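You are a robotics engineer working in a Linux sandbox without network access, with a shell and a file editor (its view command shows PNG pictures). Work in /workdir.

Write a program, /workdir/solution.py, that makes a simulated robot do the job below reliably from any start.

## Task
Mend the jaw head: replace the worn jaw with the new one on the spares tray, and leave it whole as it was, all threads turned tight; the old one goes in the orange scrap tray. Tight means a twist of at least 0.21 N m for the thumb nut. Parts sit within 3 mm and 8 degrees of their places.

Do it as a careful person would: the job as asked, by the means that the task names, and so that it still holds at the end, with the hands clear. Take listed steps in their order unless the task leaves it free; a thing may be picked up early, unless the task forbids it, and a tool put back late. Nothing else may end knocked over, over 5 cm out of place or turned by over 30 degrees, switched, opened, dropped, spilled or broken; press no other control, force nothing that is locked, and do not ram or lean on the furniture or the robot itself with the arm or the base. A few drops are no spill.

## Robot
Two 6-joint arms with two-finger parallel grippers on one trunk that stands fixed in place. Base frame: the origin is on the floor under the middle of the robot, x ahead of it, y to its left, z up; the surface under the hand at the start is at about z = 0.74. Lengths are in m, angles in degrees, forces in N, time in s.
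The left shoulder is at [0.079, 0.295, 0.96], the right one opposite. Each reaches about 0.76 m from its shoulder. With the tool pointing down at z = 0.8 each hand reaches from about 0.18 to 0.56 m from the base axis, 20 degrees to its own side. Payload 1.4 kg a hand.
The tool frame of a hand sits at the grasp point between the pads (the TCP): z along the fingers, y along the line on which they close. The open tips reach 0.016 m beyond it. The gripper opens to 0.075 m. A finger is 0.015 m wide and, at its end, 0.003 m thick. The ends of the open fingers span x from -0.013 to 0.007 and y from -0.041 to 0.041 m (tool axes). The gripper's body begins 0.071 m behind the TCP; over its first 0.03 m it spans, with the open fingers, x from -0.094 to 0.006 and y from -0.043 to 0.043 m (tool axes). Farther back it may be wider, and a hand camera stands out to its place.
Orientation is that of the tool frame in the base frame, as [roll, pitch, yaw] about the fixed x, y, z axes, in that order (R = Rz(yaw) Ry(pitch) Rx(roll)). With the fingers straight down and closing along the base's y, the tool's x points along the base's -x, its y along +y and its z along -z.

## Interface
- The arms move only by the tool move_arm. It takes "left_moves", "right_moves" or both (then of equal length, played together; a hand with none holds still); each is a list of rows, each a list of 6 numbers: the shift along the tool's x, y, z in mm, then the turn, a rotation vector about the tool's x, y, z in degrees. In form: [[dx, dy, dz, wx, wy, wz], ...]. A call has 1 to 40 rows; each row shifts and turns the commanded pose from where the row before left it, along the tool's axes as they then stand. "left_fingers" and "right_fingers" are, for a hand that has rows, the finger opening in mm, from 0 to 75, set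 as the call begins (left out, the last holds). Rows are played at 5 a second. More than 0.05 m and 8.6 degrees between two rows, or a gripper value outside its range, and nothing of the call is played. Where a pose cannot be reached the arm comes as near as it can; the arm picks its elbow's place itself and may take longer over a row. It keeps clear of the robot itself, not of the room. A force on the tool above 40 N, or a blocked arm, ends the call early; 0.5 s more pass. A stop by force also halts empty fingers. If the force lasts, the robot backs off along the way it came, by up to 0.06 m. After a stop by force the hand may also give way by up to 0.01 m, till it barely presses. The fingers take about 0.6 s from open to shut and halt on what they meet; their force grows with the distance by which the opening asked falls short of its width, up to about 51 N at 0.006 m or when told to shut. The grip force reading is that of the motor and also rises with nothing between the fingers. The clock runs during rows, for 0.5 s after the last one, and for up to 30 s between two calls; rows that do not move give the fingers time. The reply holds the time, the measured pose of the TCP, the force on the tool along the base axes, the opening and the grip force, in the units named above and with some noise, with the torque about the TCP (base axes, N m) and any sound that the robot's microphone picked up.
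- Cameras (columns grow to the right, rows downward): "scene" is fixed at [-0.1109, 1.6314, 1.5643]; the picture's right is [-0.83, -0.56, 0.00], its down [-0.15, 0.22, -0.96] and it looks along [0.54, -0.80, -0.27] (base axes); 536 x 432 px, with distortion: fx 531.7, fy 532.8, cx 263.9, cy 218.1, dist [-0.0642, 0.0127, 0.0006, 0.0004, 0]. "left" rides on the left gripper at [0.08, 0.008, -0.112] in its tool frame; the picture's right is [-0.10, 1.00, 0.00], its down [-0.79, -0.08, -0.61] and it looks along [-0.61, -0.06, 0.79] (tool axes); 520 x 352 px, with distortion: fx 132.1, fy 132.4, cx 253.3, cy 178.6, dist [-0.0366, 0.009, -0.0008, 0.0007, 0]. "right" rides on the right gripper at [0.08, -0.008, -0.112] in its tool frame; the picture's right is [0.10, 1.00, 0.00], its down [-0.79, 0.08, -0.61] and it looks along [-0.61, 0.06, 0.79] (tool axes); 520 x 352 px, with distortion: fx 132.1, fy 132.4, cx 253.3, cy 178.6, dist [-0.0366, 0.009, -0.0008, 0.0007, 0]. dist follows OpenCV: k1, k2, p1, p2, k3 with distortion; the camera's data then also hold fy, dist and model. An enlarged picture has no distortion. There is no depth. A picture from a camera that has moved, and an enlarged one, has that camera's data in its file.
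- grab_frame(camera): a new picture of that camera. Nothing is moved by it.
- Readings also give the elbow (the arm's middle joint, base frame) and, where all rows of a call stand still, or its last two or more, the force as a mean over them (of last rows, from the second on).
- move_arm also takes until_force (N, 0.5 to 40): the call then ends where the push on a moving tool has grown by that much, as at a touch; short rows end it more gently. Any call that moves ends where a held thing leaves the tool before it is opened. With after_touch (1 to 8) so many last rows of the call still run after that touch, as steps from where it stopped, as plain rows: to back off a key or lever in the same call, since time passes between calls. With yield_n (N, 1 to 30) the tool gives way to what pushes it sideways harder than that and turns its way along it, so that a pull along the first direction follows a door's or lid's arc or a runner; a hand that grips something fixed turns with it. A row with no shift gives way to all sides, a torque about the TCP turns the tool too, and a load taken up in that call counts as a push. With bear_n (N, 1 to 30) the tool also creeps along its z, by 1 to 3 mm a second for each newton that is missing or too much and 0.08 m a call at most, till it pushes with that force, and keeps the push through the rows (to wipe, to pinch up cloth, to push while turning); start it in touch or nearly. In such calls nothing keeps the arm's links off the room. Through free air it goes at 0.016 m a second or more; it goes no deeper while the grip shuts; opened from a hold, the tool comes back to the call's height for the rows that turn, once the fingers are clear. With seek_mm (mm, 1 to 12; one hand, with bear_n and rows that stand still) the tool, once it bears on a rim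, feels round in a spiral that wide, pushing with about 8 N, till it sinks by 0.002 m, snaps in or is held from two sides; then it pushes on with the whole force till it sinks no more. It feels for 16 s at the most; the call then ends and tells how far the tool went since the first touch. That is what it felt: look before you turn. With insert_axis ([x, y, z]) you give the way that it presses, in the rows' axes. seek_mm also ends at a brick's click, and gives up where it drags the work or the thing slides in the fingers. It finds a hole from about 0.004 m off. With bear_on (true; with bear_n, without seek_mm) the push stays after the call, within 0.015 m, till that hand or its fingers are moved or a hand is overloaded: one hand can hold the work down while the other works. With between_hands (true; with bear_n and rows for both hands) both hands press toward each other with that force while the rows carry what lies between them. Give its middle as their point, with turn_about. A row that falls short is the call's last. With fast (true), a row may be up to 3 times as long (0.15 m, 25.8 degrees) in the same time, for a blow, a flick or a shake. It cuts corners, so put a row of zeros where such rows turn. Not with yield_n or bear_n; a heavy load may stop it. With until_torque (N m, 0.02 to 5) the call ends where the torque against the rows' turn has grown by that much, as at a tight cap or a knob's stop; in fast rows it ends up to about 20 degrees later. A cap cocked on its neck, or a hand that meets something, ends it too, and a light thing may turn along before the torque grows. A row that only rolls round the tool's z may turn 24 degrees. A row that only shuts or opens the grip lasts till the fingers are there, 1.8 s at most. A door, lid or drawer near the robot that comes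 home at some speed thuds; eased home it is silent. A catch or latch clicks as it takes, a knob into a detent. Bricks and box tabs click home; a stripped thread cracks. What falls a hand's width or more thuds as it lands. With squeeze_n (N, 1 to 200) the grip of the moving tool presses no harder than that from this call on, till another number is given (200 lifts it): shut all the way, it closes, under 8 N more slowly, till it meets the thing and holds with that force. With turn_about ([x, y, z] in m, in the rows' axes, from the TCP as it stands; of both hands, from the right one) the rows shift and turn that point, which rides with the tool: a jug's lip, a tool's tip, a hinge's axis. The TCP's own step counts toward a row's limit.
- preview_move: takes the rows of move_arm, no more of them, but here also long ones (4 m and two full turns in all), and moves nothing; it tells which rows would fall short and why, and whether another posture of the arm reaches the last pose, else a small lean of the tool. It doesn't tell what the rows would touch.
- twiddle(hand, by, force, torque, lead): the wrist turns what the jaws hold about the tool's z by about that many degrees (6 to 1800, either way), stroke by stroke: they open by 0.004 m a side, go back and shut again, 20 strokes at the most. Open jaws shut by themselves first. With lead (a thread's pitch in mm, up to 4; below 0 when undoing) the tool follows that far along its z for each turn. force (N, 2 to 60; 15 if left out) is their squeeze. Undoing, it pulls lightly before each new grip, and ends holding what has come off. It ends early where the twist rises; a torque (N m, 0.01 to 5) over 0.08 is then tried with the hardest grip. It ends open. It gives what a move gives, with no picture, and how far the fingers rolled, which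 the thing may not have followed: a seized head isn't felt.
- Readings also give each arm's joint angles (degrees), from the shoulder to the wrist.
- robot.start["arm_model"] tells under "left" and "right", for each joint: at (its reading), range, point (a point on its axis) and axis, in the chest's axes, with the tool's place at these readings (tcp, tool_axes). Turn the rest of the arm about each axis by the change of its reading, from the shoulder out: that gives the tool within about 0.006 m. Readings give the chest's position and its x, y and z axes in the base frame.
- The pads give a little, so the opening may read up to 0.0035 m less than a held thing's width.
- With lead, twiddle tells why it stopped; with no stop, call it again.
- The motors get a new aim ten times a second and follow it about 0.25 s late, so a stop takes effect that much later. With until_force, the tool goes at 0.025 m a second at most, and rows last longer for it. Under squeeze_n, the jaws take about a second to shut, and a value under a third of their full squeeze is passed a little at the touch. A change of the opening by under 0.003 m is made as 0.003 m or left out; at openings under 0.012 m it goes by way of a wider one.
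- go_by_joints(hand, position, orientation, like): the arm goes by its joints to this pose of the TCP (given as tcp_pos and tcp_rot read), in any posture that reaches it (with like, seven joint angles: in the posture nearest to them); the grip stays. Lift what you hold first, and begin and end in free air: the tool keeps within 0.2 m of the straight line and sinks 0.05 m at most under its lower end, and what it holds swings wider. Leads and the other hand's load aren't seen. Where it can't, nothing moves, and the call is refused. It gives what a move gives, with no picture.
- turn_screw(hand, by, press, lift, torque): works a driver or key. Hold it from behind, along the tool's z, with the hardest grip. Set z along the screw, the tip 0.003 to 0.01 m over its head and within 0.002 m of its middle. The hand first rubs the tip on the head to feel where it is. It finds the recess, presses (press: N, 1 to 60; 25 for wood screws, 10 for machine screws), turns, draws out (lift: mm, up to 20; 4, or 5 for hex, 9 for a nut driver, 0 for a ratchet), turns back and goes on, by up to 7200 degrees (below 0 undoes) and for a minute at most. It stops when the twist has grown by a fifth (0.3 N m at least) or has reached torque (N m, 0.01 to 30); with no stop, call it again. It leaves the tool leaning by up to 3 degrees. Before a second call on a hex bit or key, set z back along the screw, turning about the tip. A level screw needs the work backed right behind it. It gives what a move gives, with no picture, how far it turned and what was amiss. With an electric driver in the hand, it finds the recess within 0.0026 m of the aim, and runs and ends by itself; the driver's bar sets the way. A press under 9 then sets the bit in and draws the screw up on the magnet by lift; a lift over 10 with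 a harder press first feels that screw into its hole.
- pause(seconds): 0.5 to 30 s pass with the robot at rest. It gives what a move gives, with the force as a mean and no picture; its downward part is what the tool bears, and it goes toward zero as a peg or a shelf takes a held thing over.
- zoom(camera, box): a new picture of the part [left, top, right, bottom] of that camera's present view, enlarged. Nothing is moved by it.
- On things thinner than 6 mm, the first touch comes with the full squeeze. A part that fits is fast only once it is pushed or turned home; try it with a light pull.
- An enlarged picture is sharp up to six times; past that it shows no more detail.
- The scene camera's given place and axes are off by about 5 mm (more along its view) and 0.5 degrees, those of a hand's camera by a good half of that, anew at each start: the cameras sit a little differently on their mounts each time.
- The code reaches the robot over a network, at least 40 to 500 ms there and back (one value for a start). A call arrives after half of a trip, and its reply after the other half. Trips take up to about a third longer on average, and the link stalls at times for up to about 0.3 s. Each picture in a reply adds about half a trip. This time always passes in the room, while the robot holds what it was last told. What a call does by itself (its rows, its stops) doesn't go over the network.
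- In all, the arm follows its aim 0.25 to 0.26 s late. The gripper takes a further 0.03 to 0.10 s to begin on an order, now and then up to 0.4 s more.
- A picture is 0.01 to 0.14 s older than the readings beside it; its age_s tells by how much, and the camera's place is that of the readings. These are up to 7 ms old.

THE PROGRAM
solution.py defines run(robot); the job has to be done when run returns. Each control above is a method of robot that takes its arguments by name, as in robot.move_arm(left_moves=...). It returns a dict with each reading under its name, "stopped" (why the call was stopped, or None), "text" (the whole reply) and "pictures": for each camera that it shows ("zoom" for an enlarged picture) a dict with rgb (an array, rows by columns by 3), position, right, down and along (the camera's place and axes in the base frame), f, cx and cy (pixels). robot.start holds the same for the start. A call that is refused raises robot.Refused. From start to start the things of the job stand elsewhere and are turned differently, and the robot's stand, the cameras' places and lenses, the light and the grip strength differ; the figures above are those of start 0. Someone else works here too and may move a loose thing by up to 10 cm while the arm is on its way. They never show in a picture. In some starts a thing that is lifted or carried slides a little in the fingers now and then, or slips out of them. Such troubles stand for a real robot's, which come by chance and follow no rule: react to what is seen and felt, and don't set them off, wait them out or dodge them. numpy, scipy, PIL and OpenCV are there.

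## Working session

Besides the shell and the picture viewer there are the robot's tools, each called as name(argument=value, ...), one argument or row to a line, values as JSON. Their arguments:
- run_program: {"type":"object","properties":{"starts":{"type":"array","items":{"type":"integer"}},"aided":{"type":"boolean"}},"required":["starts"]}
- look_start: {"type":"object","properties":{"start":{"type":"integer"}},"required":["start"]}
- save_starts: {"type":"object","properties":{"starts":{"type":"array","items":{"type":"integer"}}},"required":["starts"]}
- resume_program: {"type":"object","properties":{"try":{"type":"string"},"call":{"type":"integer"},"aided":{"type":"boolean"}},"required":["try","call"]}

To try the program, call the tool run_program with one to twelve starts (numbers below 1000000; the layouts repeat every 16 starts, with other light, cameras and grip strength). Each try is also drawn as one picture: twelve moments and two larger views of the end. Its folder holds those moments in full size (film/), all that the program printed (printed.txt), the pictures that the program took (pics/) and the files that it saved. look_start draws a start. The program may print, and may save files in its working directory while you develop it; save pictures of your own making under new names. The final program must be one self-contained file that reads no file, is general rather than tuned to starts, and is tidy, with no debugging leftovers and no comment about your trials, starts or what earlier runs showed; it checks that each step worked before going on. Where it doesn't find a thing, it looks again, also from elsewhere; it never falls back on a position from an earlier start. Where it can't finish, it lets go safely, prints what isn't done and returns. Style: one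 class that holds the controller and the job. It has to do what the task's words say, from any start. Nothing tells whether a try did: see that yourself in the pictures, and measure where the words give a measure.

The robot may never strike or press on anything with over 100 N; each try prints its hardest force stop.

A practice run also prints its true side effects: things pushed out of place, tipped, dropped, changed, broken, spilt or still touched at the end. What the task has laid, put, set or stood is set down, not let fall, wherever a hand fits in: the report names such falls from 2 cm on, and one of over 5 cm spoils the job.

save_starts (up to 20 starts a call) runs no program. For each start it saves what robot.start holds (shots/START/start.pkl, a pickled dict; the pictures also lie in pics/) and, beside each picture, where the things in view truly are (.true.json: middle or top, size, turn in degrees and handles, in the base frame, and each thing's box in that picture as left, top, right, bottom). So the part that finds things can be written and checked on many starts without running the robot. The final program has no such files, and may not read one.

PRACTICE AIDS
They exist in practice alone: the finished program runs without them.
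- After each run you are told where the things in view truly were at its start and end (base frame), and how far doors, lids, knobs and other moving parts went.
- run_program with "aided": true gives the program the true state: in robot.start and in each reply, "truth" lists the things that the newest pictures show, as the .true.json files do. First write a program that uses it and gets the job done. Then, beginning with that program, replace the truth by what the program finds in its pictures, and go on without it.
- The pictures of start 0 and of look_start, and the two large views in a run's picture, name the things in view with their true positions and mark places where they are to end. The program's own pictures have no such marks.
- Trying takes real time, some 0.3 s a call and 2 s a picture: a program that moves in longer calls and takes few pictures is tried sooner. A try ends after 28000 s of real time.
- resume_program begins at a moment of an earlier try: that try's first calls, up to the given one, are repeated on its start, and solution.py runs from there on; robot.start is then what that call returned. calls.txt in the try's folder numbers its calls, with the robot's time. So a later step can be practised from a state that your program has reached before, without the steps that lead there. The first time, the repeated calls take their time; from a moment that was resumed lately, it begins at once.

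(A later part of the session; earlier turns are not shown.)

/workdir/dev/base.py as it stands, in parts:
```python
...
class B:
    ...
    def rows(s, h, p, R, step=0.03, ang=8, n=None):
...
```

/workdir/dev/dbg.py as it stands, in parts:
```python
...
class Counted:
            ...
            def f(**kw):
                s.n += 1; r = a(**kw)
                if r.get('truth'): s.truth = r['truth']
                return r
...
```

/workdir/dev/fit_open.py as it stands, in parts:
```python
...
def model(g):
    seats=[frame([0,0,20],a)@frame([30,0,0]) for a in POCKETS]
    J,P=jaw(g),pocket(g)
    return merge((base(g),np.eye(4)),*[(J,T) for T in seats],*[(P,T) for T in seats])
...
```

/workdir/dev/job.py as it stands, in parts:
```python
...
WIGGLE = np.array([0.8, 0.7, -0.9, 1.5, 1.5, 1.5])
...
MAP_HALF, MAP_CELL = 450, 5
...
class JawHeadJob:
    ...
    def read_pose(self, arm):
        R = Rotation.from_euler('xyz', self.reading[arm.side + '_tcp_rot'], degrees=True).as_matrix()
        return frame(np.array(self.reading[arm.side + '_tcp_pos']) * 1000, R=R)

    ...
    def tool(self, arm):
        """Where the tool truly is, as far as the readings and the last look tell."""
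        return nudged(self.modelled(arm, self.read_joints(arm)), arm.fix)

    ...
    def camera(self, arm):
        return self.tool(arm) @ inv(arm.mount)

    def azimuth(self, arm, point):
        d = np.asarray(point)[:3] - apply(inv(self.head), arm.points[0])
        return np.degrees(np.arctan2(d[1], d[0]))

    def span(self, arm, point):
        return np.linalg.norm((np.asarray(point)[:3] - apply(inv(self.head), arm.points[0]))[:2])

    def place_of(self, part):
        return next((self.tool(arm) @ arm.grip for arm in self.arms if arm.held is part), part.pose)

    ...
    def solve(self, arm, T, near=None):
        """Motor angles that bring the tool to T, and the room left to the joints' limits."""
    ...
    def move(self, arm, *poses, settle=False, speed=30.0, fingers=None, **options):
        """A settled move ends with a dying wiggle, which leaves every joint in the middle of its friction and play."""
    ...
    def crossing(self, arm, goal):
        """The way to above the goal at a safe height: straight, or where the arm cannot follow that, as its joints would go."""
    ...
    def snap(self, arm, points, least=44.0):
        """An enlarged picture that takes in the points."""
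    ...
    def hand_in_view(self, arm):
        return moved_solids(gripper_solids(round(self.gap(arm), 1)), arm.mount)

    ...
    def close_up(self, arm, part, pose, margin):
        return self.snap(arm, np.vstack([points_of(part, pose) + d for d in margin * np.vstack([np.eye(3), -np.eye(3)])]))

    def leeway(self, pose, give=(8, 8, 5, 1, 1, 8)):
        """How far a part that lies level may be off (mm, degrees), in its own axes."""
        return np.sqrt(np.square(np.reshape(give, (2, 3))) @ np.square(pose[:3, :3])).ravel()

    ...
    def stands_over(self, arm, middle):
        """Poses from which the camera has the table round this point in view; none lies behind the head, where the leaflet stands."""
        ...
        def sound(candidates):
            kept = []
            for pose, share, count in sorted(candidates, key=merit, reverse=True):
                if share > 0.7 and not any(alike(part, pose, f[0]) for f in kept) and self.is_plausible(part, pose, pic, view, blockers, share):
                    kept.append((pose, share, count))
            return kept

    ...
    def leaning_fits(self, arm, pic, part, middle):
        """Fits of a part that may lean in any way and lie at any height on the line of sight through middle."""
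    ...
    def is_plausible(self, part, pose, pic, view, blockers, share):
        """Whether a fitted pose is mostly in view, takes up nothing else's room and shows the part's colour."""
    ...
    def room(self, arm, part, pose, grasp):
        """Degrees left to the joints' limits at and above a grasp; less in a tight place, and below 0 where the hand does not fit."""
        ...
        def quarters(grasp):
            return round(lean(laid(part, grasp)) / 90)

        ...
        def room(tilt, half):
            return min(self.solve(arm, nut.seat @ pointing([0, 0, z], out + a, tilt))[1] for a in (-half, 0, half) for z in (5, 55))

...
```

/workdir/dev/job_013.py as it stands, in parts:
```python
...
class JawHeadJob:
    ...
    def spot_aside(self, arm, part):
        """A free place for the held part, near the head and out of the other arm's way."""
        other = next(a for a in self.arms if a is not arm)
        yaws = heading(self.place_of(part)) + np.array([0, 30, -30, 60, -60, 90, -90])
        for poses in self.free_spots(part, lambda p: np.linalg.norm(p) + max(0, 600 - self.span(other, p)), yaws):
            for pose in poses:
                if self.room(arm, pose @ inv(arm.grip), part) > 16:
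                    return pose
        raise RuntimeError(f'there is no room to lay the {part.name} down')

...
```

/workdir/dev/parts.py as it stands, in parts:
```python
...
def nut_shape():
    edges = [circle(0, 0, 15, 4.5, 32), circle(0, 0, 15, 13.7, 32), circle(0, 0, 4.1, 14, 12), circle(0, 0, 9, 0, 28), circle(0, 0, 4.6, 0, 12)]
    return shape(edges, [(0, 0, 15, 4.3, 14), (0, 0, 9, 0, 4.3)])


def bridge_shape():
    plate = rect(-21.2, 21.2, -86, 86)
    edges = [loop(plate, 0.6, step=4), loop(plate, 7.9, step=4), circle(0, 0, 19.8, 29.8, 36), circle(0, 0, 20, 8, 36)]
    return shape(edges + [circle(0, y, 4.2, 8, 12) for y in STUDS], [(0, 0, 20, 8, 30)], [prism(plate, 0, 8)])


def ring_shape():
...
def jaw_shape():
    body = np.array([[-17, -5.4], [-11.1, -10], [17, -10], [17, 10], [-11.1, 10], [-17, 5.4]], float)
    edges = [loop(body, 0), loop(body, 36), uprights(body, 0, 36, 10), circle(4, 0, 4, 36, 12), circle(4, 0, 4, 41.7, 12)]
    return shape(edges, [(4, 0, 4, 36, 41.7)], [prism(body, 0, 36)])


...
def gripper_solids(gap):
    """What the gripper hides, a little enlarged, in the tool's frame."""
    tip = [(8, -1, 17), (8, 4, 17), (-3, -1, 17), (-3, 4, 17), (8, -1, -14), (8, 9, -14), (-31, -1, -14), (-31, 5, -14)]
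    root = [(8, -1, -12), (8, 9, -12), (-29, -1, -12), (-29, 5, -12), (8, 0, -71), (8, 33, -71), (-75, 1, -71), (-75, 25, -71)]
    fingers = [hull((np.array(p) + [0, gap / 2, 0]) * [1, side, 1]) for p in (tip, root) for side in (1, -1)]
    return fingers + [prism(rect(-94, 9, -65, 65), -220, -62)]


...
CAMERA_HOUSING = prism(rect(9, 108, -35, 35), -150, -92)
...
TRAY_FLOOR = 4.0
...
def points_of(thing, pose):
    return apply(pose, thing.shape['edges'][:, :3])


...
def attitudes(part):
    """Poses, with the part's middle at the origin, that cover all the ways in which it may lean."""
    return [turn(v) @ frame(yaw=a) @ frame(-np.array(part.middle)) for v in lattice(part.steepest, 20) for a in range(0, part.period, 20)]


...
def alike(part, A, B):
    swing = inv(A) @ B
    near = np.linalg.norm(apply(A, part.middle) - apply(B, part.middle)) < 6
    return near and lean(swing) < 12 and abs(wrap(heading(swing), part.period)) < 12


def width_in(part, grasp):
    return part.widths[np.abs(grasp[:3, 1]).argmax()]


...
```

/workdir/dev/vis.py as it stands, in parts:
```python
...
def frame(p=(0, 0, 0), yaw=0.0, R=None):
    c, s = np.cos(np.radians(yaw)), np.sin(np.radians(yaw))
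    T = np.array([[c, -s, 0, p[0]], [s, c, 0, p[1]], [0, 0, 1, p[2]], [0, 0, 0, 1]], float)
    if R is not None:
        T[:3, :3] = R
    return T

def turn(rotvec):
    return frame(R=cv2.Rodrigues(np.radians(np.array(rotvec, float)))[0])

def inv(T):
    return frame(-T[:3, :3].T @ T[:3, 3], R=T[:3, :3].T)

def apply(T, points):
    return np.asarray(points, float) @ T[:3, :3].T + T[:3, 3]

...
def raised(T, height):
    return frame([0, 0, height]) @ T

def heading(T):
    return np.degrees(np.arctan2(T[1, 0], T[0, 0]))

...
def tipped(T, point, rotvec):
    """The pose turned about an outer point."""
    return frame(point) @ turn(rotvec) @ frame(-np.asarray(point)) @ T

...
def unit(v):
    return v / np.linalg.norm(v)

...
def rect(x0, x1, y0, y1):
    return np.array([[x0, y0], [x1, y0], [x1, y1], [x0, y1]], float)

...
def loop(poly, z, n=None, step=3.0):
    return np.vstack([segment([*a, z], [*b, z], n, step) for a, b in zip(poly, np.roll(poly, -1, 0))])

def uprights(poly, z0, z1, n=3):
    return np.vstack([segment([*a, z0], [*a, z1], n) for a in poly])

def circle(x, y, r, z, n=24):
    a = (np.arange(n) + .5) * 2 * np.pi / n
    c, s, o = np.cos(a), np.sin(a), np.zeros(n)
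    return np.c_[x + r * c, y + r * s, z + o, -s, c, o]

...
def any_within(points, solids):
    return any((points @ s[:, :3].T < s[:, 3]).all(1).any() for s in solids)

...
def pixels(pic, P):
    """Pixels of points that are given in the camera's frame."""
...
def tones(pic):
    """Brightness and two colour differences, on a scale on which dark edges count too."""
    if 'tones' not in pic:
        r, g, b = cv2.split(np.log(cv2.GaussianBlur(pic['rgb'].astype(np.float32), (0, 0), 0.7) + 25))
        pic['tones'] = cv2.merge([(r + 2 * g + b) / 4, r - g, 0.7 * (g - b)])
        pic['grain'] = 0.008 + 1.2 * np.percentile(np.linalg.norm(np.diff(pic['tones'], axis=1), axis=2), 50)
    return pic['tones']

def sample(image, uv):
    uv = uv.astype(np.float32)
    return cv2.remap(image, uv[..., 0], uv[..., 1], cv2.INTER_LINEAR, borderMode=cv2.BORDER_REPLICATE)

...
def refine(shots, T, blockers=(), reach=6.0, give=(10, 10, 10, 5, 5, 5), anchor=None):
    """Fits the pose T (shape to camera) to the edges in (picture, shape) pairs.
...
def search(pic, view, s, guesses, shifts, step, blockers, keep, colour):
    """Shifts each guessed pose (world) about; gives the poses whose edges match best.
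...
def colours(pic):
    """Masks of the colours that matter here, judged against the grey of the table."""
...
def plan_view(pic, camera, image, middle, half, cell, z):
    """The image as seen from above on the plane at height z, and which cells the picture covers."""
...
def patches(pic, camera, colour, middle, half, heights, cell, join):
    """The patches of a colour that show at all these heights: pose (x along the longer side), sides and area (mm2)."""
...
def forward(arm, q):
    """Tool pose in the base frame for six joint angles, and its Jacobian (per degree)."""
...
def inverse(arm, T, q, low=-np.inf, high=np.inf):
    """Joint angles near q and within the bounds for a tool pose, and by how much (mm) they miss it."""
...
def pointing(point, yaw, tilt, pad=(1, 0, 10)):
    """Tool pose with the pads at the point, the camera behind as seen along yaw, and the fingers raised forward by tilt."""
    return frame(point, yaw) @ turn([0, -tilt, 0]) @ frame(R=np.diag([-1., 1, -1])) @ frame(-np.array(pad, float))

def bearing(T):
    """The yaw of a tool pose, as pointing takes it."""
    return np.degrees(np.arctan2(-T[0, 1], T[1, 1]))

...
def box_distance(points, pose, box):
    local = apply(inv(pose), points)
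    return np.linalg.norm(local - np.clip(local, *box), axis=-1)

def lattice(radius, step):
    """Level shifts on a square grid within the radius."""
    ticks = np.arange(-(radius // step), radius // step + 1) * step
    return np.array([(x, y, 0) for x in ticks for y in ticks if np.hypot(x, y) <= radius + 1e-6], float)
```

```bash
cd /workdir/dev && for f in vis.py parts.py job.py; do awk -v f=$f 'length>120 && $0 !~ /^ *self\.(log|show)\(/ {print f":"FNR": "$0}' $f; done; cat ed.py
```

```text
vis.py:192:     weight = ((b >= a) & (b > c)) * b ** 4 / (b ** 4 + pic['grain'] ** 4) * np.sqrt(b / 0.06) * np.exp(-0.5 * (place / sigma) ** 2)
vis.py:228:                 rows.append(np.stack([((pixels(pic, apply(T @ d, edges[:, :3])) - uv) * normal).sum(1) * 100 for d in nudges], 1))
vis.py:326:         yield frame([x, y, 0], angle + 90 * (sides[1] > sides[0])), np.sort(sides)[::-1] + cell / 2, len(cells) * cell ** 2
vis.py:374:     """Tool pose with the pads at the point, the camera behind as seen along yaw, and the fingers raised forward by tilt."""
parts.py:31:         edges += [circle(0, y, 9, 20, 16), circle(0, y, 9, 65, 20), circle(0, y, 3.1, 85.3, 10), circle(0, side * 104, 4.7, 7.8, 10),
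parts.py:39:     edges = [circle(0, 0, 15, 4.5, 32), circle(0, 0, 15, 13.7, 32), circle(0, 0, 4.1, 14, 12), circle(0, 0, 9, 0, 28), circle(0, 0, 4.6, 0, 12)]
parts.py:60:     edges = [loop(body, 0), loop(body, 36), uprights(body, 0, 36, 10), circle(4, 0, 4, 36, 12), circle(4, 0, 4, 41.7, 12)]
parts.py:67:     outer = [(6.57, 2.59, 15), (6.55, 3.96, 8), (6.47, 5.39, 0), (6.75, 7.54, -12.84), (6.74, 16.84, -35), (6.98, 24.9, -55)]
parts.py:77:     root = [(8, -1, -12), (8, 9, -12), (-29, -1, -12), (-29, 5, -12), (8, 0, -71), (8, 33, -71), (-75, 1, -71), (-75, 25, -71)]
parts.py:91: # pad: where the fingers take it; yaws: from which sides they put it in; holds: other grips (pad, roll, yaws) that lift it;
parts.py:101:               pad=(-79, 0, 21), yaws=(-80, 80), holds=(((-79, 0, 21), 0, (-55, 55, -110, 110, -25, 25, -145, 145, 0, 180)),),
parts.py:103:     jaw=dict(shape=jaw_shape(), colour='brass', period=360, step=15, falls=((90, 0, 0), (-90, 0, 0), (0, 90, 0), (0, -90, 0)), steepest=180,
parts.py:128:     return [turn(v) @ frame(yaw=a) @ frame(-np.array(part.middle)) for v in lattice(part.steepest, 20) for a in range(0, part.period, 20)]
parts.py:133:     return [pose @ tipped(np.eye(4), part.middle, [0, a, 0]) @ tipped(np.eye(4), part.middle, [0, 0, b]) for a in (0, 90, 180, 270) for b in (0, 180)]
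job.py:55:         arm = SimpleNamespace(side=side, rest=np.array(model['at'])[used], limits=np.array(model['range'], float)[used] + [1, -1],
job.py:59:                               offsets=np.zeros(6), fix=np.zeros(6), sag=np.zeros(6), shut=False, held=None, grip=None, load=0.0,
job.py:75:         return inverse(arm, self.read_pose(arm), np.array(self.reading[arm.side + '_joint angles'])[[0, 1, 3, 4, 5, 6]])[0]
job.py:188:             path += [path[-1] + WIGGLE * size * (-1) ** k for k, size in enumerate(np.linspace(1.5, 0.2, 16))] + [path[-1]] * 2
job.py:217:         """The way to above the goal at a safe height: straight, or where the arm cannot follow that, as its joints would go."""
job.py:230:         self.move(arm, *([] if near else self.crossing(arm, goal)), goal, speed=30.0 if arm.held is None else 15.0, **options)
job.py:303:         starts = [arm.mount] + [arm.given_mount @ frame(d) for d in ([3, 0, -4], [-3, 0, 4], [3, 0, 2], [-3, 0, -2], [0, 3, 0], [0, -3, 0])]
job.py:304:         fits = [refine(arm.finger_shots, T, reach=12, give=(3, 3, 4, .3, .3, .3), anchor=arm.given_mount) for T in starts]
job.py:310:         return self.snap(arm, np.vstack([points_of(part, pose) + d for d in margin * np.vstack([np.eye(3), -np.eye(3)])]))
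job.py:349:         x = least_squares(misfit, np.r_[self.head[:3, 3], heading(self.head), self.arms[0].offsets, self.arms[1].offsets], method='lm').x
job.py:371:                 rough = self.fits(pic, view, s, [frame([p[0], p[1], 0], a) for a in range(0, 360, 6)], blockers, 54, 6)[0]
job.py:372:                 guesses = [frame([*rough[0][:2, 3], z], heading(rough[0]) + a) for z in (-20, -10, 0, 10, 20) for a in (-3, 0, 3)]
job.py:373:                 found, share, count = max(rough, self.fits(pic, view, s, guesses, blockers, 28, 4)[0], key=lambda f: f[1])
job.py:399:         self.sightings = [s for s in self.sightings if s[0] is not arm] + [s for s in self.sightings if s[0] is arm][-seen:]
job.py:414:             for pose, sides, area in patches(pic, camera, tray.colour, (0, 0), MAP_HALF + 120, [1, tray.box[1, 2] - 1], 3, 24):
job.py:416:                 if min(self.span(a, pose[:3, 3]) for a in self.arms) < 750 and (whole or not tray.whole and tray.area < area < 20000):
job.py:454:         """Poses from which the camera has the table round this point in view; none lies behind the head, where the leaflet stands."""
job.py:466:         places = [p for p in places[1:] if apply(self.head, p)[0] > 160 and min(self.span(arm, p) for arm in self.arms) < 620]
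job.py:468:         for place, views in [(last, slice(0, 2)), *[(p, slice(0, 1)) for p in near], (last, slice(2, 4)), *[(p, slice(1, 2)) for p in places]]:
job.py:497:             rough += self.fits(pic, view, part.shape, guesses, self.hand_in_view(arm), 36, 3, 8, part.colour, give=(8, 8, 8, 3, 3, 3))
job.py:515:         pic, view, blockers = self.close_up(arm, part, rough, 10 + part.box[1, 1] / 3), inv(self.camera(arm)), self.blockers(arm, part)
job.py:523:             found.append(max(self.fits(pic, view, part.shape, guesses, blockers, 12, 2, give=self.leeway(poses[0])), key=merit))
job.py:528:                 if share > 0.7 and not any(alike(part, pose, f[0]) for f in kept) and self.is_plausible(part, pose, pic, view, blockers, share):
job.py:534:             fits = sound(fits + [(T, share - 0.04, count) for T, share, count in self.leaning_fits(arm, pic, part, middle)])
job.py:546:         shifts, guesses = (lattice(size / 2, size / 10)[:, None] + slides).reshape(-1, 3), [frame(middle) @ T for T in attitudes(part)]
job.py:547:         poses = [view @ T for T in search(small, view, part.shape, guesses, shifts, size / 10, self.hand_in_view(arm), 100, part.colour)]
job.py:550:             return sorted([refine([(picture, part.shape)], T, blockers, reach, np.full(6, 10)) for T in starts], key=merit, reverse=True)
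job.py:557:         """The pose, of those fitted from eye, that a picture from another side bears out best; None if it bears out none."""
job.py:559:         stands = sorted(self.stands_over(arm, middle), key=lambda T: unit((T @ inv(arm.mount))[:3, 3] - middle) @ unit(eye - middle))
job.py:562:             pic, view, blockers = self.close_up(arm, part, fits[0][0], 16), inv(self.camera(arm)), self.blockers(arm, part)
job.py:564:             checks = [max(self.fits(pic, view, part.shape, g, blockers, 4, 2, give=(6, 6, 6, 2, 2, 2)), key=merit) for g in guesses]
job.py:592:         return [frame(yaw=self.azimuth(self.worker, np.zeros(3))) @ pointing([20, 0, 135], yaw, 20) for yaw in (0, 40, -40)]
job.py:608:                 shine.append(np.median(sample(tones(pic), pixels(pic, P)[None])[0] @ [1, 0, 1.5]) if len(P) > 8 else np.nan)
job.py:632:         """How much wider than the part the fingers can open round it without the hand touching anything; 0 if it always would."""
job.py:636:         return next((play for play in (18, 13, 8) if not any_within(points, gripper_solids(width_in(part, grasp) + play) + [CAMERA_HOUSING])), 0)
job.py:639:         """Degrees left to the joints' limits at and above a grasp; less in a tight place, and below 0 where the hand does not fit."""
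job.py:657:         return [(arm, frame(pad + up * max(0, 10 + floor - pad @ up)) @ turn([roll, 0, 0]) @ pointing([0, 0, 0], yaw, tilt))
job.py:668:         return next((twin for twin in sorted(twins, key=awkwardness) if self.room(arm, part, part.pose, twin) > least), None)
job.py:694:         """The next carry that brings the part nearer to one of the goals: arm, grasp, pose, and whether that is a goal."""
job.py:715:         ways = sorted(self.ways(part, sorted(self.arms, key=lambda arm: arm is not self.active), odd=True), key=lambda w: quarters(w[1]))
job.py:720:             spots = self.free_spots(part, lambda p: max(abs(self.span(a, p) - 340) for a in arms) + 0.1 * np.linalg.norm(p - part.pose[:3, 3]),
job.py:724:                 rooms = [room if room < least else min(room, max(self.room(a, part, levelled(T, part.middle), g) for a, g in nexts))
job.py:731:         other, here, grasp = next(a for a in self.arms if a is not arm), self.place_of(part)[:3, 3] * [1, 1, 0], inv(arm.grip)
job.py:733:         turns = [frame(yaw=bearing(self.tool(arm)) - bearing(down @ grasp) + a) @ down for a in sorted(range(-150, 181, 30), key=abs)]
job.py:736:             return np.linalg.norm(p - here) + max(0, self.span(arm, p) - 470) + part.box[1, 1] / 60 * max(0, 600 - self.span(other, p))
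job.py:820:         """Takes the part for its next carry toward one of the goals; gives the arm, the pose and whether that is a goal."""
job.py:829:         """Takes the part so that it can be carried to one of the goals, changing hands or grip on the table if need be."""
job.py:856:             if np.linalg.norm(off[:2]) < 0.6 + 0.2 * attempt and abs(off[2]) < 3 and np.abs(off[3:]).max() < 0.6 + 0.2 * attempt:
job.py:861:         """Lines the held part up over the pose and presses it down with a little shaking, again and again, each time aimed differently."""
job.py:916:             return min(self.solve(arm, nut.seat @ pointing([0, 0, z], out + a, tilt))[1] for a in (-half, 0, half) for z in (5, 55))
job.py:924:         return [pointing(point, out + half * s, tilt) for s in np.linspace(start, end, int(abs(end - start) * half / 7) + 1)]
job.py:997:             self.move(arm, *[raised(rest @ frame(yaw=-a), -8) @ inv(arm.grip) for a in np.linspace(0, 2 * half, int(half / 3.5) + 1)])
job.py:1016:         """Turns the nut on in small steps with the hardest grip; gives the greatest twist beyond the wrist's own friction."""
job.py:1061:         return [frame(apply(self.scrap.pose, d + [0, 0, TRAY_FLOOR]), out + a + b) for d in shifts for a in (0, 25, -25) for b in (0, 180)]
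job.py:1067:         orange, seen, grid = plan_view(pic, camera, colours(pic)['reddish'], self.scrap.pose[:2, 3], 90, 4, self.scrap.box[1, 2])
job.py:1102:             if box_distance(apply(worn.pose, worn.middle), tray.pose, tray.box * [0.85, 0.8, 1]) == 0 and not worn.dropped:
class Ed:
    def __init__(s,f): s.f='/workdir/dev/'+f; s.t=open(s.f).read()
    def rep(s,a,b):
        assert s.t.count(a)==1,(s.t.count(a),a)
        s.t=s.t.replace(a,b)
    def between(s,a,b,new):
        i=s.t.index(a); k=s.t.index(b,i); s.t=s.t[:i]+new+s.t[k:]
    def __enter__(s): return s
    def __exit__(s,e,*a):
        if e is None: open(s.f,'w').write(s.t)
```

```bash
cd /workdir/dev && cp vis.py vis_024.py && cp parts.py parts_024.py && cat > /tmp/tidy1.py <<'E'
import re
def patch(f, table):
    L=open(f).read().split('\n')
    for k,(n,new) in sorted(((k if isinstance(k,int) else k[0],(1 if isinstance(k,int) else k[1]-k[0]+1,v)) for k,v in table.items()),reverse=True):
        ind=re.match(' *',L[k-1]).group()
        L[k-1:k-1+n]=[ind+l if l else '' for l in new.split('\n')]
    open(f,'w').write('\n'.join(L))
patch('vis.py',{
192:'''peaks = ((b >= a) & (b > c)) * b ** 4 / (b ** 4 + pic['grain'] ** 4)
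weight = peaks * np.sqrt(b / 0.06) * np.exp(-0.5 * (place / sigma) ** 2)''',
228:'''shifted = [pixels(pic, apply(T @ d, edges[:, :3])) - uv for d in nudges]
rows.append(np.stack([(shift * normal).sum(1) * 100 for shift in shifted], 1))''',
326:'''pose = frame([x, y, 0], angle + 90 * (sides[1] > sides[0]))
yield pose, np.sort(sides)[::-1] + cell / 2, len(cells) * cell ** 2''',
374:'''"""Tool pose with the pads at the point, the camera behind as seen along yaw, and the fingers tilted forward."""''',
})
patch('parts.py',{
(31,32):'''edges += [circle(0, y, 9, 20, 16), circle(0, y, 9, 65, 20), circle(0, y, 3.1, 85.3, 10),
          circle(0, side * 104, 4.7, 7.8, 10), loop(rect(-12, 12, *sorted([side * 92, side * 114])), 4, 4)]''',
39:'''edges = [circle(0, 0, 15, 4.5, 32), circle(0, 0, 15, 13.7, 32), circle(0, 0, 4.1, 14, 12),
         circle(0, 0, 9, 0, 28), circle(0, 0, 4.6, 0, 12)]''',
60:'''edges = [loop(body, 0), loop(body, 36), uprights(body, 0, 36, 10),
         circle(4, 0, 4, 36, 12), circle(4, 0, 4, 41.7, 12)]''',
67:'''outer = [(6.57, 2.59, 15), (6.55, 3.96, 8), (6.47, 5.39, 0),
         (6.75, 7.54, -12.84), (6.74, 16.84, -35), (6.98, 24.9, -55)]''',
77:'''root = [(8, -1, -12), (8, 9, -12), (-29, -1, -12), (-29, 5, -12),
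        (8, 0, -71), (8, 33, -71), (-75, 1, -71), (-75, 25, -71)]''',
(89,107):'''# colour: the mask that it shows in; period: the turn after which it looks the same; step: the search's step in turn;
# falls: the turns after which it can lie flat when it has fallen over; steepest: how far it may lean against a thing;
# pad: where the fingers take it; yaws: from which sides they put it in; holds: other grips (pad, roll, yaws);
# widths: along its axes; weight (N) and its middle; entry: how far it slides down to its seat.
KINDS = dict(
    nut=dict(shape=nut_shape(), colour='brass', period=20, step=20,
             falls=((180, 0, 0), (0, 90, 0)), steepest=180,
             pad=(0, 0, 9), yaws=(0,), holds=(),
             widths=(30, 30, 14), weight=0.7, middle=(0, 0, 8), entry=12.3),
    bridge=dict(shape=bridge_shape(), colour=None, period=180, step=6,
                falls=((0, 90, 0),), steepest=100,
                pad=(0, 0, 19), yaws=(0, 180),
                holds=(((0, 0, 21), 0, (30, -30, 150, -150, 60, -60, 120, -120)),),
                widths=(40, 40, 30), weight=2.4, middle=(0, 0, 9), entry=20.3),
    ring=dict(shape=ring_shape(), colour=None, period=360, step=6,
              falls=(), steepest=80,
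              pad=(-79, 0, 21), yaws=(-80, 80),
              holds=(((-79, 0, 21), 0, (-55, 55, -110, 110, -25, 25, -145, 145, 0, 180)),),
              widths=(14, 14, 32), weight=1.9, middle=(-12, 0, 5), entry=7.0),
    jaw=dict(shape=jaw_shape(), colour='brass', period=360, step=15,
             falls=((90, 0, 0), (-90, 0, 0), (0, 90, 0), (0, -90, 0)), steepest=180,
             pad=(1, 0, 23), yaws=(180, 0),
             holds=(((1, 0, 23), 0, (90, -90)), ((1, 0, 9), 0, (0, 180, 90, -90)), ((1, 0, 31), 0, (0, 180, 90, -90)),
                    ((-8, 0, 18), 0, (0, 180)), ((12, 0, 18), 0, (0, 180)), ((4, 0, 21.5), 90, (0, 180))),
             widths=(34, 20, 43), weight=1.9, middle=(0, 0, 18), entry=8.0))''',
128:'''return [turn(v) @ frame(yaw=a) @ frame(-np.array(part.middle))
        for v in lattice(part.steepest, 20) for a in range(0, part.period, 20)]''',
133:'''return [pose @ tipped(np.eye(4), part.middle, [0, a, 0]) @ tipped(np.eye(4), part.middle, [0, 0, b])
        for a in (0, 90, 180, 270) for b in (0, 180)]''',
})
patch('job.py',{
(55,60):'''arm = SimpleNamespace(side=side, rest=np.array(model['at'])[JOINTS],
                      limits=np.array(model['range'], float)[JOINTS] + [1, -1],
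                      points=apply(chest, np.array(model['point'])[JOINTS] * 1000),
                      axes=axes / np.linalg.norm(axes, axis=1)[:, None],
                      tcp=frame(tcp[:3, 3], R=Rotation.from_matrix(tcp[:3, :3]).as_matrix()),
                      offsets=np.zeros(6), fix=np.zeros(6), sag=np.zeros(6),
                      shut=False, held=None, grip=None, load=0.0, finger_shots=[], measured=False)''',
75:'''return inverse(arm, self.read_pose(arm), np.array(self.reading[arm.side + '_joint angles'])[JOINTS])[0]''',
188:'''wiggle = [WIGGLE * size * (-1) ** k for k, size in enumerate(np.linspace(1.5, 0.2, 16))]
path += [path[-1] + swing for swing in wiggle] + [path[-1]] * 2''',
217:'''"""The way to above the goal at a safe height: straight, or else as evenly turning joints would go."""''',
230:'''way = [] if near else self.crossing(arm, goal)
self.move(arm, *way, goal, speed=30.0 if arm.held is None else 15.0, **options)''',
(303,304):'''shifts = ([3, 0, -4], [-3, 0, 4], [3, 0, 2], [-3, 0, -2], [0, 3, 0], [0, -3, 0])
fits = [refine(arm.finger_shots, T, reach=12, give=(3, 3, 4, .3, .3, .3), anchor=arm.given_mount)
        for T in [arm.mount] + [arm.given_mount @ frame(d) for d in shifts]]''',
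310:'''margins = margin * np.vstack([np.eye(3), -np.eye(3)])
return self.snap(arm, np.vstack([points_of(part, pose) + d for d in margins]))''',
349:'''guess = np.r_[self.head[:3, 3], heading(self.head), self.arms[0].offsets, self.arms[1].offsets]
x = least_squares(misfit, guess, method='lm').x''',
(371,373):'''guesses = [frame([p[0], p[1], 0], a) for a in range(0, 360, 6)]
rough = self.fits(pic, view, s, guesses, blockers, 54, 6)[0]
guesses = [frame([*rough[0][:2, 3], z], heading(rough[0]) + a)
           for z in (-20, -10, 0, 10, 20) for a in (-3, 0, 3)]
fine = self.fits(pic, view, s, guesses, blockers, 28, 4)[0]
found, share, count = max(rough, fine, key=lambda f: f[1])''',
399:'''own = [s for s in self.sightings if s[0] is arm]
self.sightings = [s for s in self.sightings if s[0] is not arm] + own[-seen:]''',
(414,416):'''heights = [1, tray.box[1, 2] - 1]
for pose, sides, area in patches(pic, camera, tray.colour, (0, 0), MAP_HALF + 120, heights, 3, 24):
    whole = np.abs(sides - 2 * tray.box[1, :2]).max() < 9 and area > 6000
    better = whole or not tray.whole and tray.area < area < 20000
    if better and min(self.span(a, pose[:3, 3]) for a in self.arms) < 750:''',
454:'''"""Poses from which the camera has the table round this point in view; none is behind the head."""''',
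(466,468):'''places = [p for p in places[1:]
          if apply(self.head, p)[0] > 160 and min(self.span(arm, p) for arm in self.arms) < 620]
near = [p for p in places if np.linalg.norm(p - last) < 250]
tour = [(last, slice(0, 2)), *[(p, slice(0, 1)) for p in near],
        (last, slice(2, 4)), *[(p, slice(1, 2)) for p in places]]
for place, views in tour:''',
497:'''rough += self.fits(pic, view, part.shape, guesses, self.hand_in_view(arm), 36, 3, 8, part.colour,
                   give=(8, 8, 8, 3, 3, 3))''',
515:'''pic = self.close_up(arm, part, rough, 10 + part.box[1, 1] / 3)
view, blockers = inv(self.camera(arm)), self.blockers(arm, part)''',
523:'''tried = self.fits(pic, view, part.shape, guesses, blockers, 12, 2, give=self.leeway(poses[0]))
found.append(max(tried, key=merit))''',
528:'''fresh = share > 0.7 and not any(alike(part, pose, f[0]) for f in kept)
if fresh and self.is_plausible(part, pose, pic, view, blockers, share):''',
534:'''leaning = self.leaning_fits(arm, pic, part, middle)
fits = sound(fits + [(T, share - 0.04, count) for T, share, count in leaning])''',
(546,547):'''shifts = (lattice(size / 2, size / 10)[:, None] + slides).reshape(-1, 3)
guesses = [frame(middle) @ T for T in attitudes(part)]
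likely = search(small, view, part.shape, guesses, shifts, size / 10, self.hand_in_view(arm), 100, part.colour)
poses = [view @ T for T in likely]''',
550:'''found = [refine([(picture, part.shape)], T, blockers, reach, np.full(6, 10)) for T in starts]
return sorted(found, key=merit, reverse=True)''',
557:'''"""The pose, of those fitted from eye, that a picture from another side bears out best, if it bears out any."""''',
559:'''stands = sorted(self.stands_over(arm, middle),
                key=lambda T: unit((T @ inv(arm.mount))[:3, 3] - middle) @ unit(eye - middle))''',
562:'''pic = self.close_up(arm, part, fits[0][0], 16)
view, blockers = inv(self.camera(arm)), self.blockers(arm, part)''',
564:'''checks = [max(self.fits(pic, view, part.shape, g, blockers, 4, 2, give=(6, 6, 6, 2, 2, 2)), key=merit)
          for g in guesses]''',
592:'''out = self.azimuth(self.worker, np.zeros(3))
return [frame(yaw=out) @ pointing([20, 0, 135], yaw, 20) for yaw in (0, 40, -40)]''',
608:'''enough = len(P) > 8
shine.append(np.median(sample(tones(pic), pixels(pic, P)[None])[0] @ [1, 0, 1.5]) if enough else np.nan)''',
632:'''"""How much wider than the part the fingers can open round it without the hand touching anything."""''',
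636:'''for play in (18, 13, 8):
    if not any_within(points, gripper_solids(width_in(part, grasp) + play) + [CAMERA_HOUSING]):
        return play
return 0''',
639:'''"""Degrees left to the joints' limits at and above a grasp; less in a tight place, below 0 where it won't do."""''',
(657,658):'''grips = [(frame(pad + up * max(0, 10 + floor - pad @ up)) @ turn([roll, 0, 0]), yaws)
         for pad, roll, yaws in ((part.pad, 0, part.yaws), *part.holds * odd)]
return [(arm, grip @ pointing([0, 0, 0], yaw, tilt))''',
668:'''twins.sort(key=awkwardness)
return next((twin for twin in twins if self.room(arm, part, part.pose, twin) > least), None)''',
694:'''"""The next carry toward one of the goals: arm, grasp, pose, and whether that pose is a goal."""''',
715:'''arms = sorted(self.arms, key=lambda arm: arm is not self.active)
ways = sorted(self.ways(part, arms, odd=True), key=lambda way: quarters(way[1]))''',
731:'''other = next(a for a in self.arms if a is not arm)
here, grasp = self.place_of(part)[:3, 3] * [1, 1, 0], inv(arm.grip)''',
733:'''unturned = bearing(self.tool(arm)) - bearing(down @ grasp)
turns = [frame(yaw=unturned + a) @ down for a in sorted(range(-150, 181, 30), key=abs)]''',
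736:'''in_the_way = part.box[1, 1] / 60 * max(0, 600 - self.span(other, p))
return np.linalg.norm(p - here) + max(0, self.span(arm, p) - 470) + in_the_way''',
820:'''"""Takes the part for its next carry toward one of the goals; gives arm, pose and whether that is a goal."""''',
829:'''"""Takes the part so that it can be carried to a goal, changing hands or grip on the table if need be."""''',
856:'''allowed = 0.6 + 0.2 * attempt
if np.linalg.norm(off[:2]) < allowed and abs(off[2]) < 3 and np.abs(off[3:]).max() < allowed:''',
861:'''"""Lines the held part up over the pose and shakes it down, again and again, each time aimed differently."""''',
916:'''poses = [nut.seat @ pointing([0, 0, z], out + a, tilt) for a in (-half, 0, half) for z in (5, 55)]
return min(self.solve(arm, T)[1] for T in poses)''',
924:'''count = int(abs(end - start) * half / 7) + 1
return [pointing(point, out + half * s, tilt) for s in np.linspace(start, end, count)]''',
997:'''angles = np.linspace(0, 2 * half, int(half / 3.5) + 1)
self.move(arm, *[raised(rest @ frame(yaw=-a), -8) @ inv(arm.grip) for a in angles])''',
1016:'''"""Turns the nut on in small steps with a hard grip; gives the greatest twist beyond the wrist's own friction."""''',
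1061:'''return [frame(apply(self.scrap.pose, d + [0, 0, TRAY_FLOOR]), out + a + b)
        for d in shifts for a in (0, 25, -25) for b in (0, 180)]''',
1067:'''middle, rim = self.scrap.pose[:2, 3], self.scrap.box[1, 2]
orange, seen, grid = plan_view(pic, camera, colours(pic)['reddish'], middle, 90, 4, rim)''',
1102:'''in_tray = box_distance(apply(worn.pose, worn.middle), tray.pose, tray.box * [0.85, 0.8, 1]) == 0
if in_tray and not worn.dropped:''',
})
E
sed -n 86,108p parts.py | cut -c1-60; sed -n 655,660p job.py; python3 /tmp/tidy1.py; grep -n -B3 -A4 "grips = \[" job.py; grep -n -A22 "def relays" job.py; grep -n -A6 "def make_arm" job.py
```

```text
HEAD_BOX = np.array([[-88.0, -114, 0], [78, 114, 95]])
TRAY_FLOOR = 4.0

# period: the turn after which it looks the same; falls: the
# steepest: how far it may lean against something;
# pad: where the fingers take it; yaws: from which sides the
# widths: along its axes; weight (N) and its middle; entry: 
KINDS = dict(
    nut=dict(shape=nut_shape(), colour='brass', period=20, s
             pad=(0, 0, 9), yaws=(0,), holds=(),
             widths=(30, 30, 14), weight=0.7, middle=(0, 0, 
    bridge=dict(shape=bridge_shape(), colour=None, period=18
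                pad=(0, 0, 19), yaws=(0, 180), holds=(((0, 0
                widths=(40, 40, 30), weight=2.4, middle=(0, 
    ring=dict(shape=ring_shape(), colour=None, period=360, s
              pad=(-79, 0, 21), yaws=(-80, 80), holds=(((-79
              widths=(14, 14, 32), weight=1.9, middle=(-12, 
    jaw=dict(shape=jaw_shape(), colour='brass', period=360, 
             pad=(1, 0, 23), yaws=(180, 0),
             holds=(((1, 0, 23), 0, (90, -90)), ((1, 0, 9), 
                    ((-8, 0, 18), 0, (0, 180)), ((12, 0, 18)
             widths=(34, 20, 43), weight=1.9, middle=(0, 0, 

        up = part.pose[2, :3] if odd else np.zeros(3)
        floor = (part.shape['edges'][:, :3] @ up).min()
        return [(arm, frame(pad + up * max(0, 10 + floor - pad @ up)) @ turn([roll, 0, 0]) @ pointing([0, 0, 0], yaw, tilt))
                for pad, roll, yaws in ((part.pad, 0, part.yaws), *part.holds * odd)
                for tilt in TILTS + ODD_TILTS * odd for yaw in yaws for arm in arms]

685-        The odd ones serve for a part that has fallen over or lies in a tight place."""
686-        up = part.pose[2, :3] if odd else np.zeros(3)
687-        floor = (part.shape['edges'][:, :3] @ up).min()
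688:        grips = [(frame(pad + up * max(0, 10 + floor - pad @ up)) @ turn([roll, 0, 0]), yaws)
689-                 for pad, roll, yaws in ((part.pad, 0, part.yaws), *part.holds * odd)]
690-        return [(arm, grip @ pointing([0, 0, 0], yaw, tilt))
691-                for tilt in TILTS + ODD_TILTS * odd for yaw in yaws for arm in arms]
692-
741:    def relays(self, part, end, least):
742-        """Carries (arm, grasp, pose) to the bare table after which the way end can take the part.
743-
744-        A part that has fallen over is stood up by quarter turns about the line on which the fingers close."""
745-        def quarters(grasp):
746-            return round(lean(laid(part, grasp)) / 90)
747-
748-        arms = sorted(self.arms, key=lambda arm: arm is not self.active)
749-        ways = sorted(self.ways(part, arms, odd=True), key=lambda way: quarters(way[1]))
750-        takings = ((arm, grasp, self.taking(arm, part, grasp, least)) for arm, grasp in ways)
751-        for arm, grasp, taking in islice((t for t in takings if t[2] is not None), 4):
752-            nexts = [w for w in ways if w[0] is arm and quarters(w[1]) == quarters(grasp) - 1] or [end]
753-            arms, down = (arm, nexts[0][0]), laid(part, grasp)
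754-            spots = self.free_spots(part, lambda p: max(abs(self.span(a, p) - 340) for a in arms) + 0.1 * np.linalg.norm(p - part.pose[:3, 3]),
755-                                    [frame(yaw=a) @ down for a in range(0, 360, 10)])
756-            for poses in islice(spots, 40):
757-                rooms = [self.room(arm, part, T, grasp) for T in poses]
758-                rooms = [room if room < least else min(room, max(self.room(a, part, levelled(T, part.middle), g) for a, g in nexts))
759-                         for room, T in zip(rooms, poses)]
760-                if max(rooms) > least:
761-                    yield arm, taking, poses[int(np.argmax(rooms))]
762-
763-    def spot_aside(self, arm, part):
50:    def make_arm(self, side):
51-        model, used = self.robot.start['arm_model'][side], [0, 1, 3, 4, 5, 6]
52-        chest = frame(np.array(self.reading['chest position']) * 1000, R=np.array(self.reading['chest axes']).T)
53-        axes = np.array(model['axis'])[used] @ chest[:3, :3].T
54-        tcp = chest @ frame(np.array(model['tcp']) * 1000, R=np.array(model['tool_axes']).T)
55-        arm = SimpleNamespace(side=side, rest=np.array(model['at'])[JOINTS],
56-                              limits=np.array(model['range'], float)[JOINTS] + [1, -1],
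```

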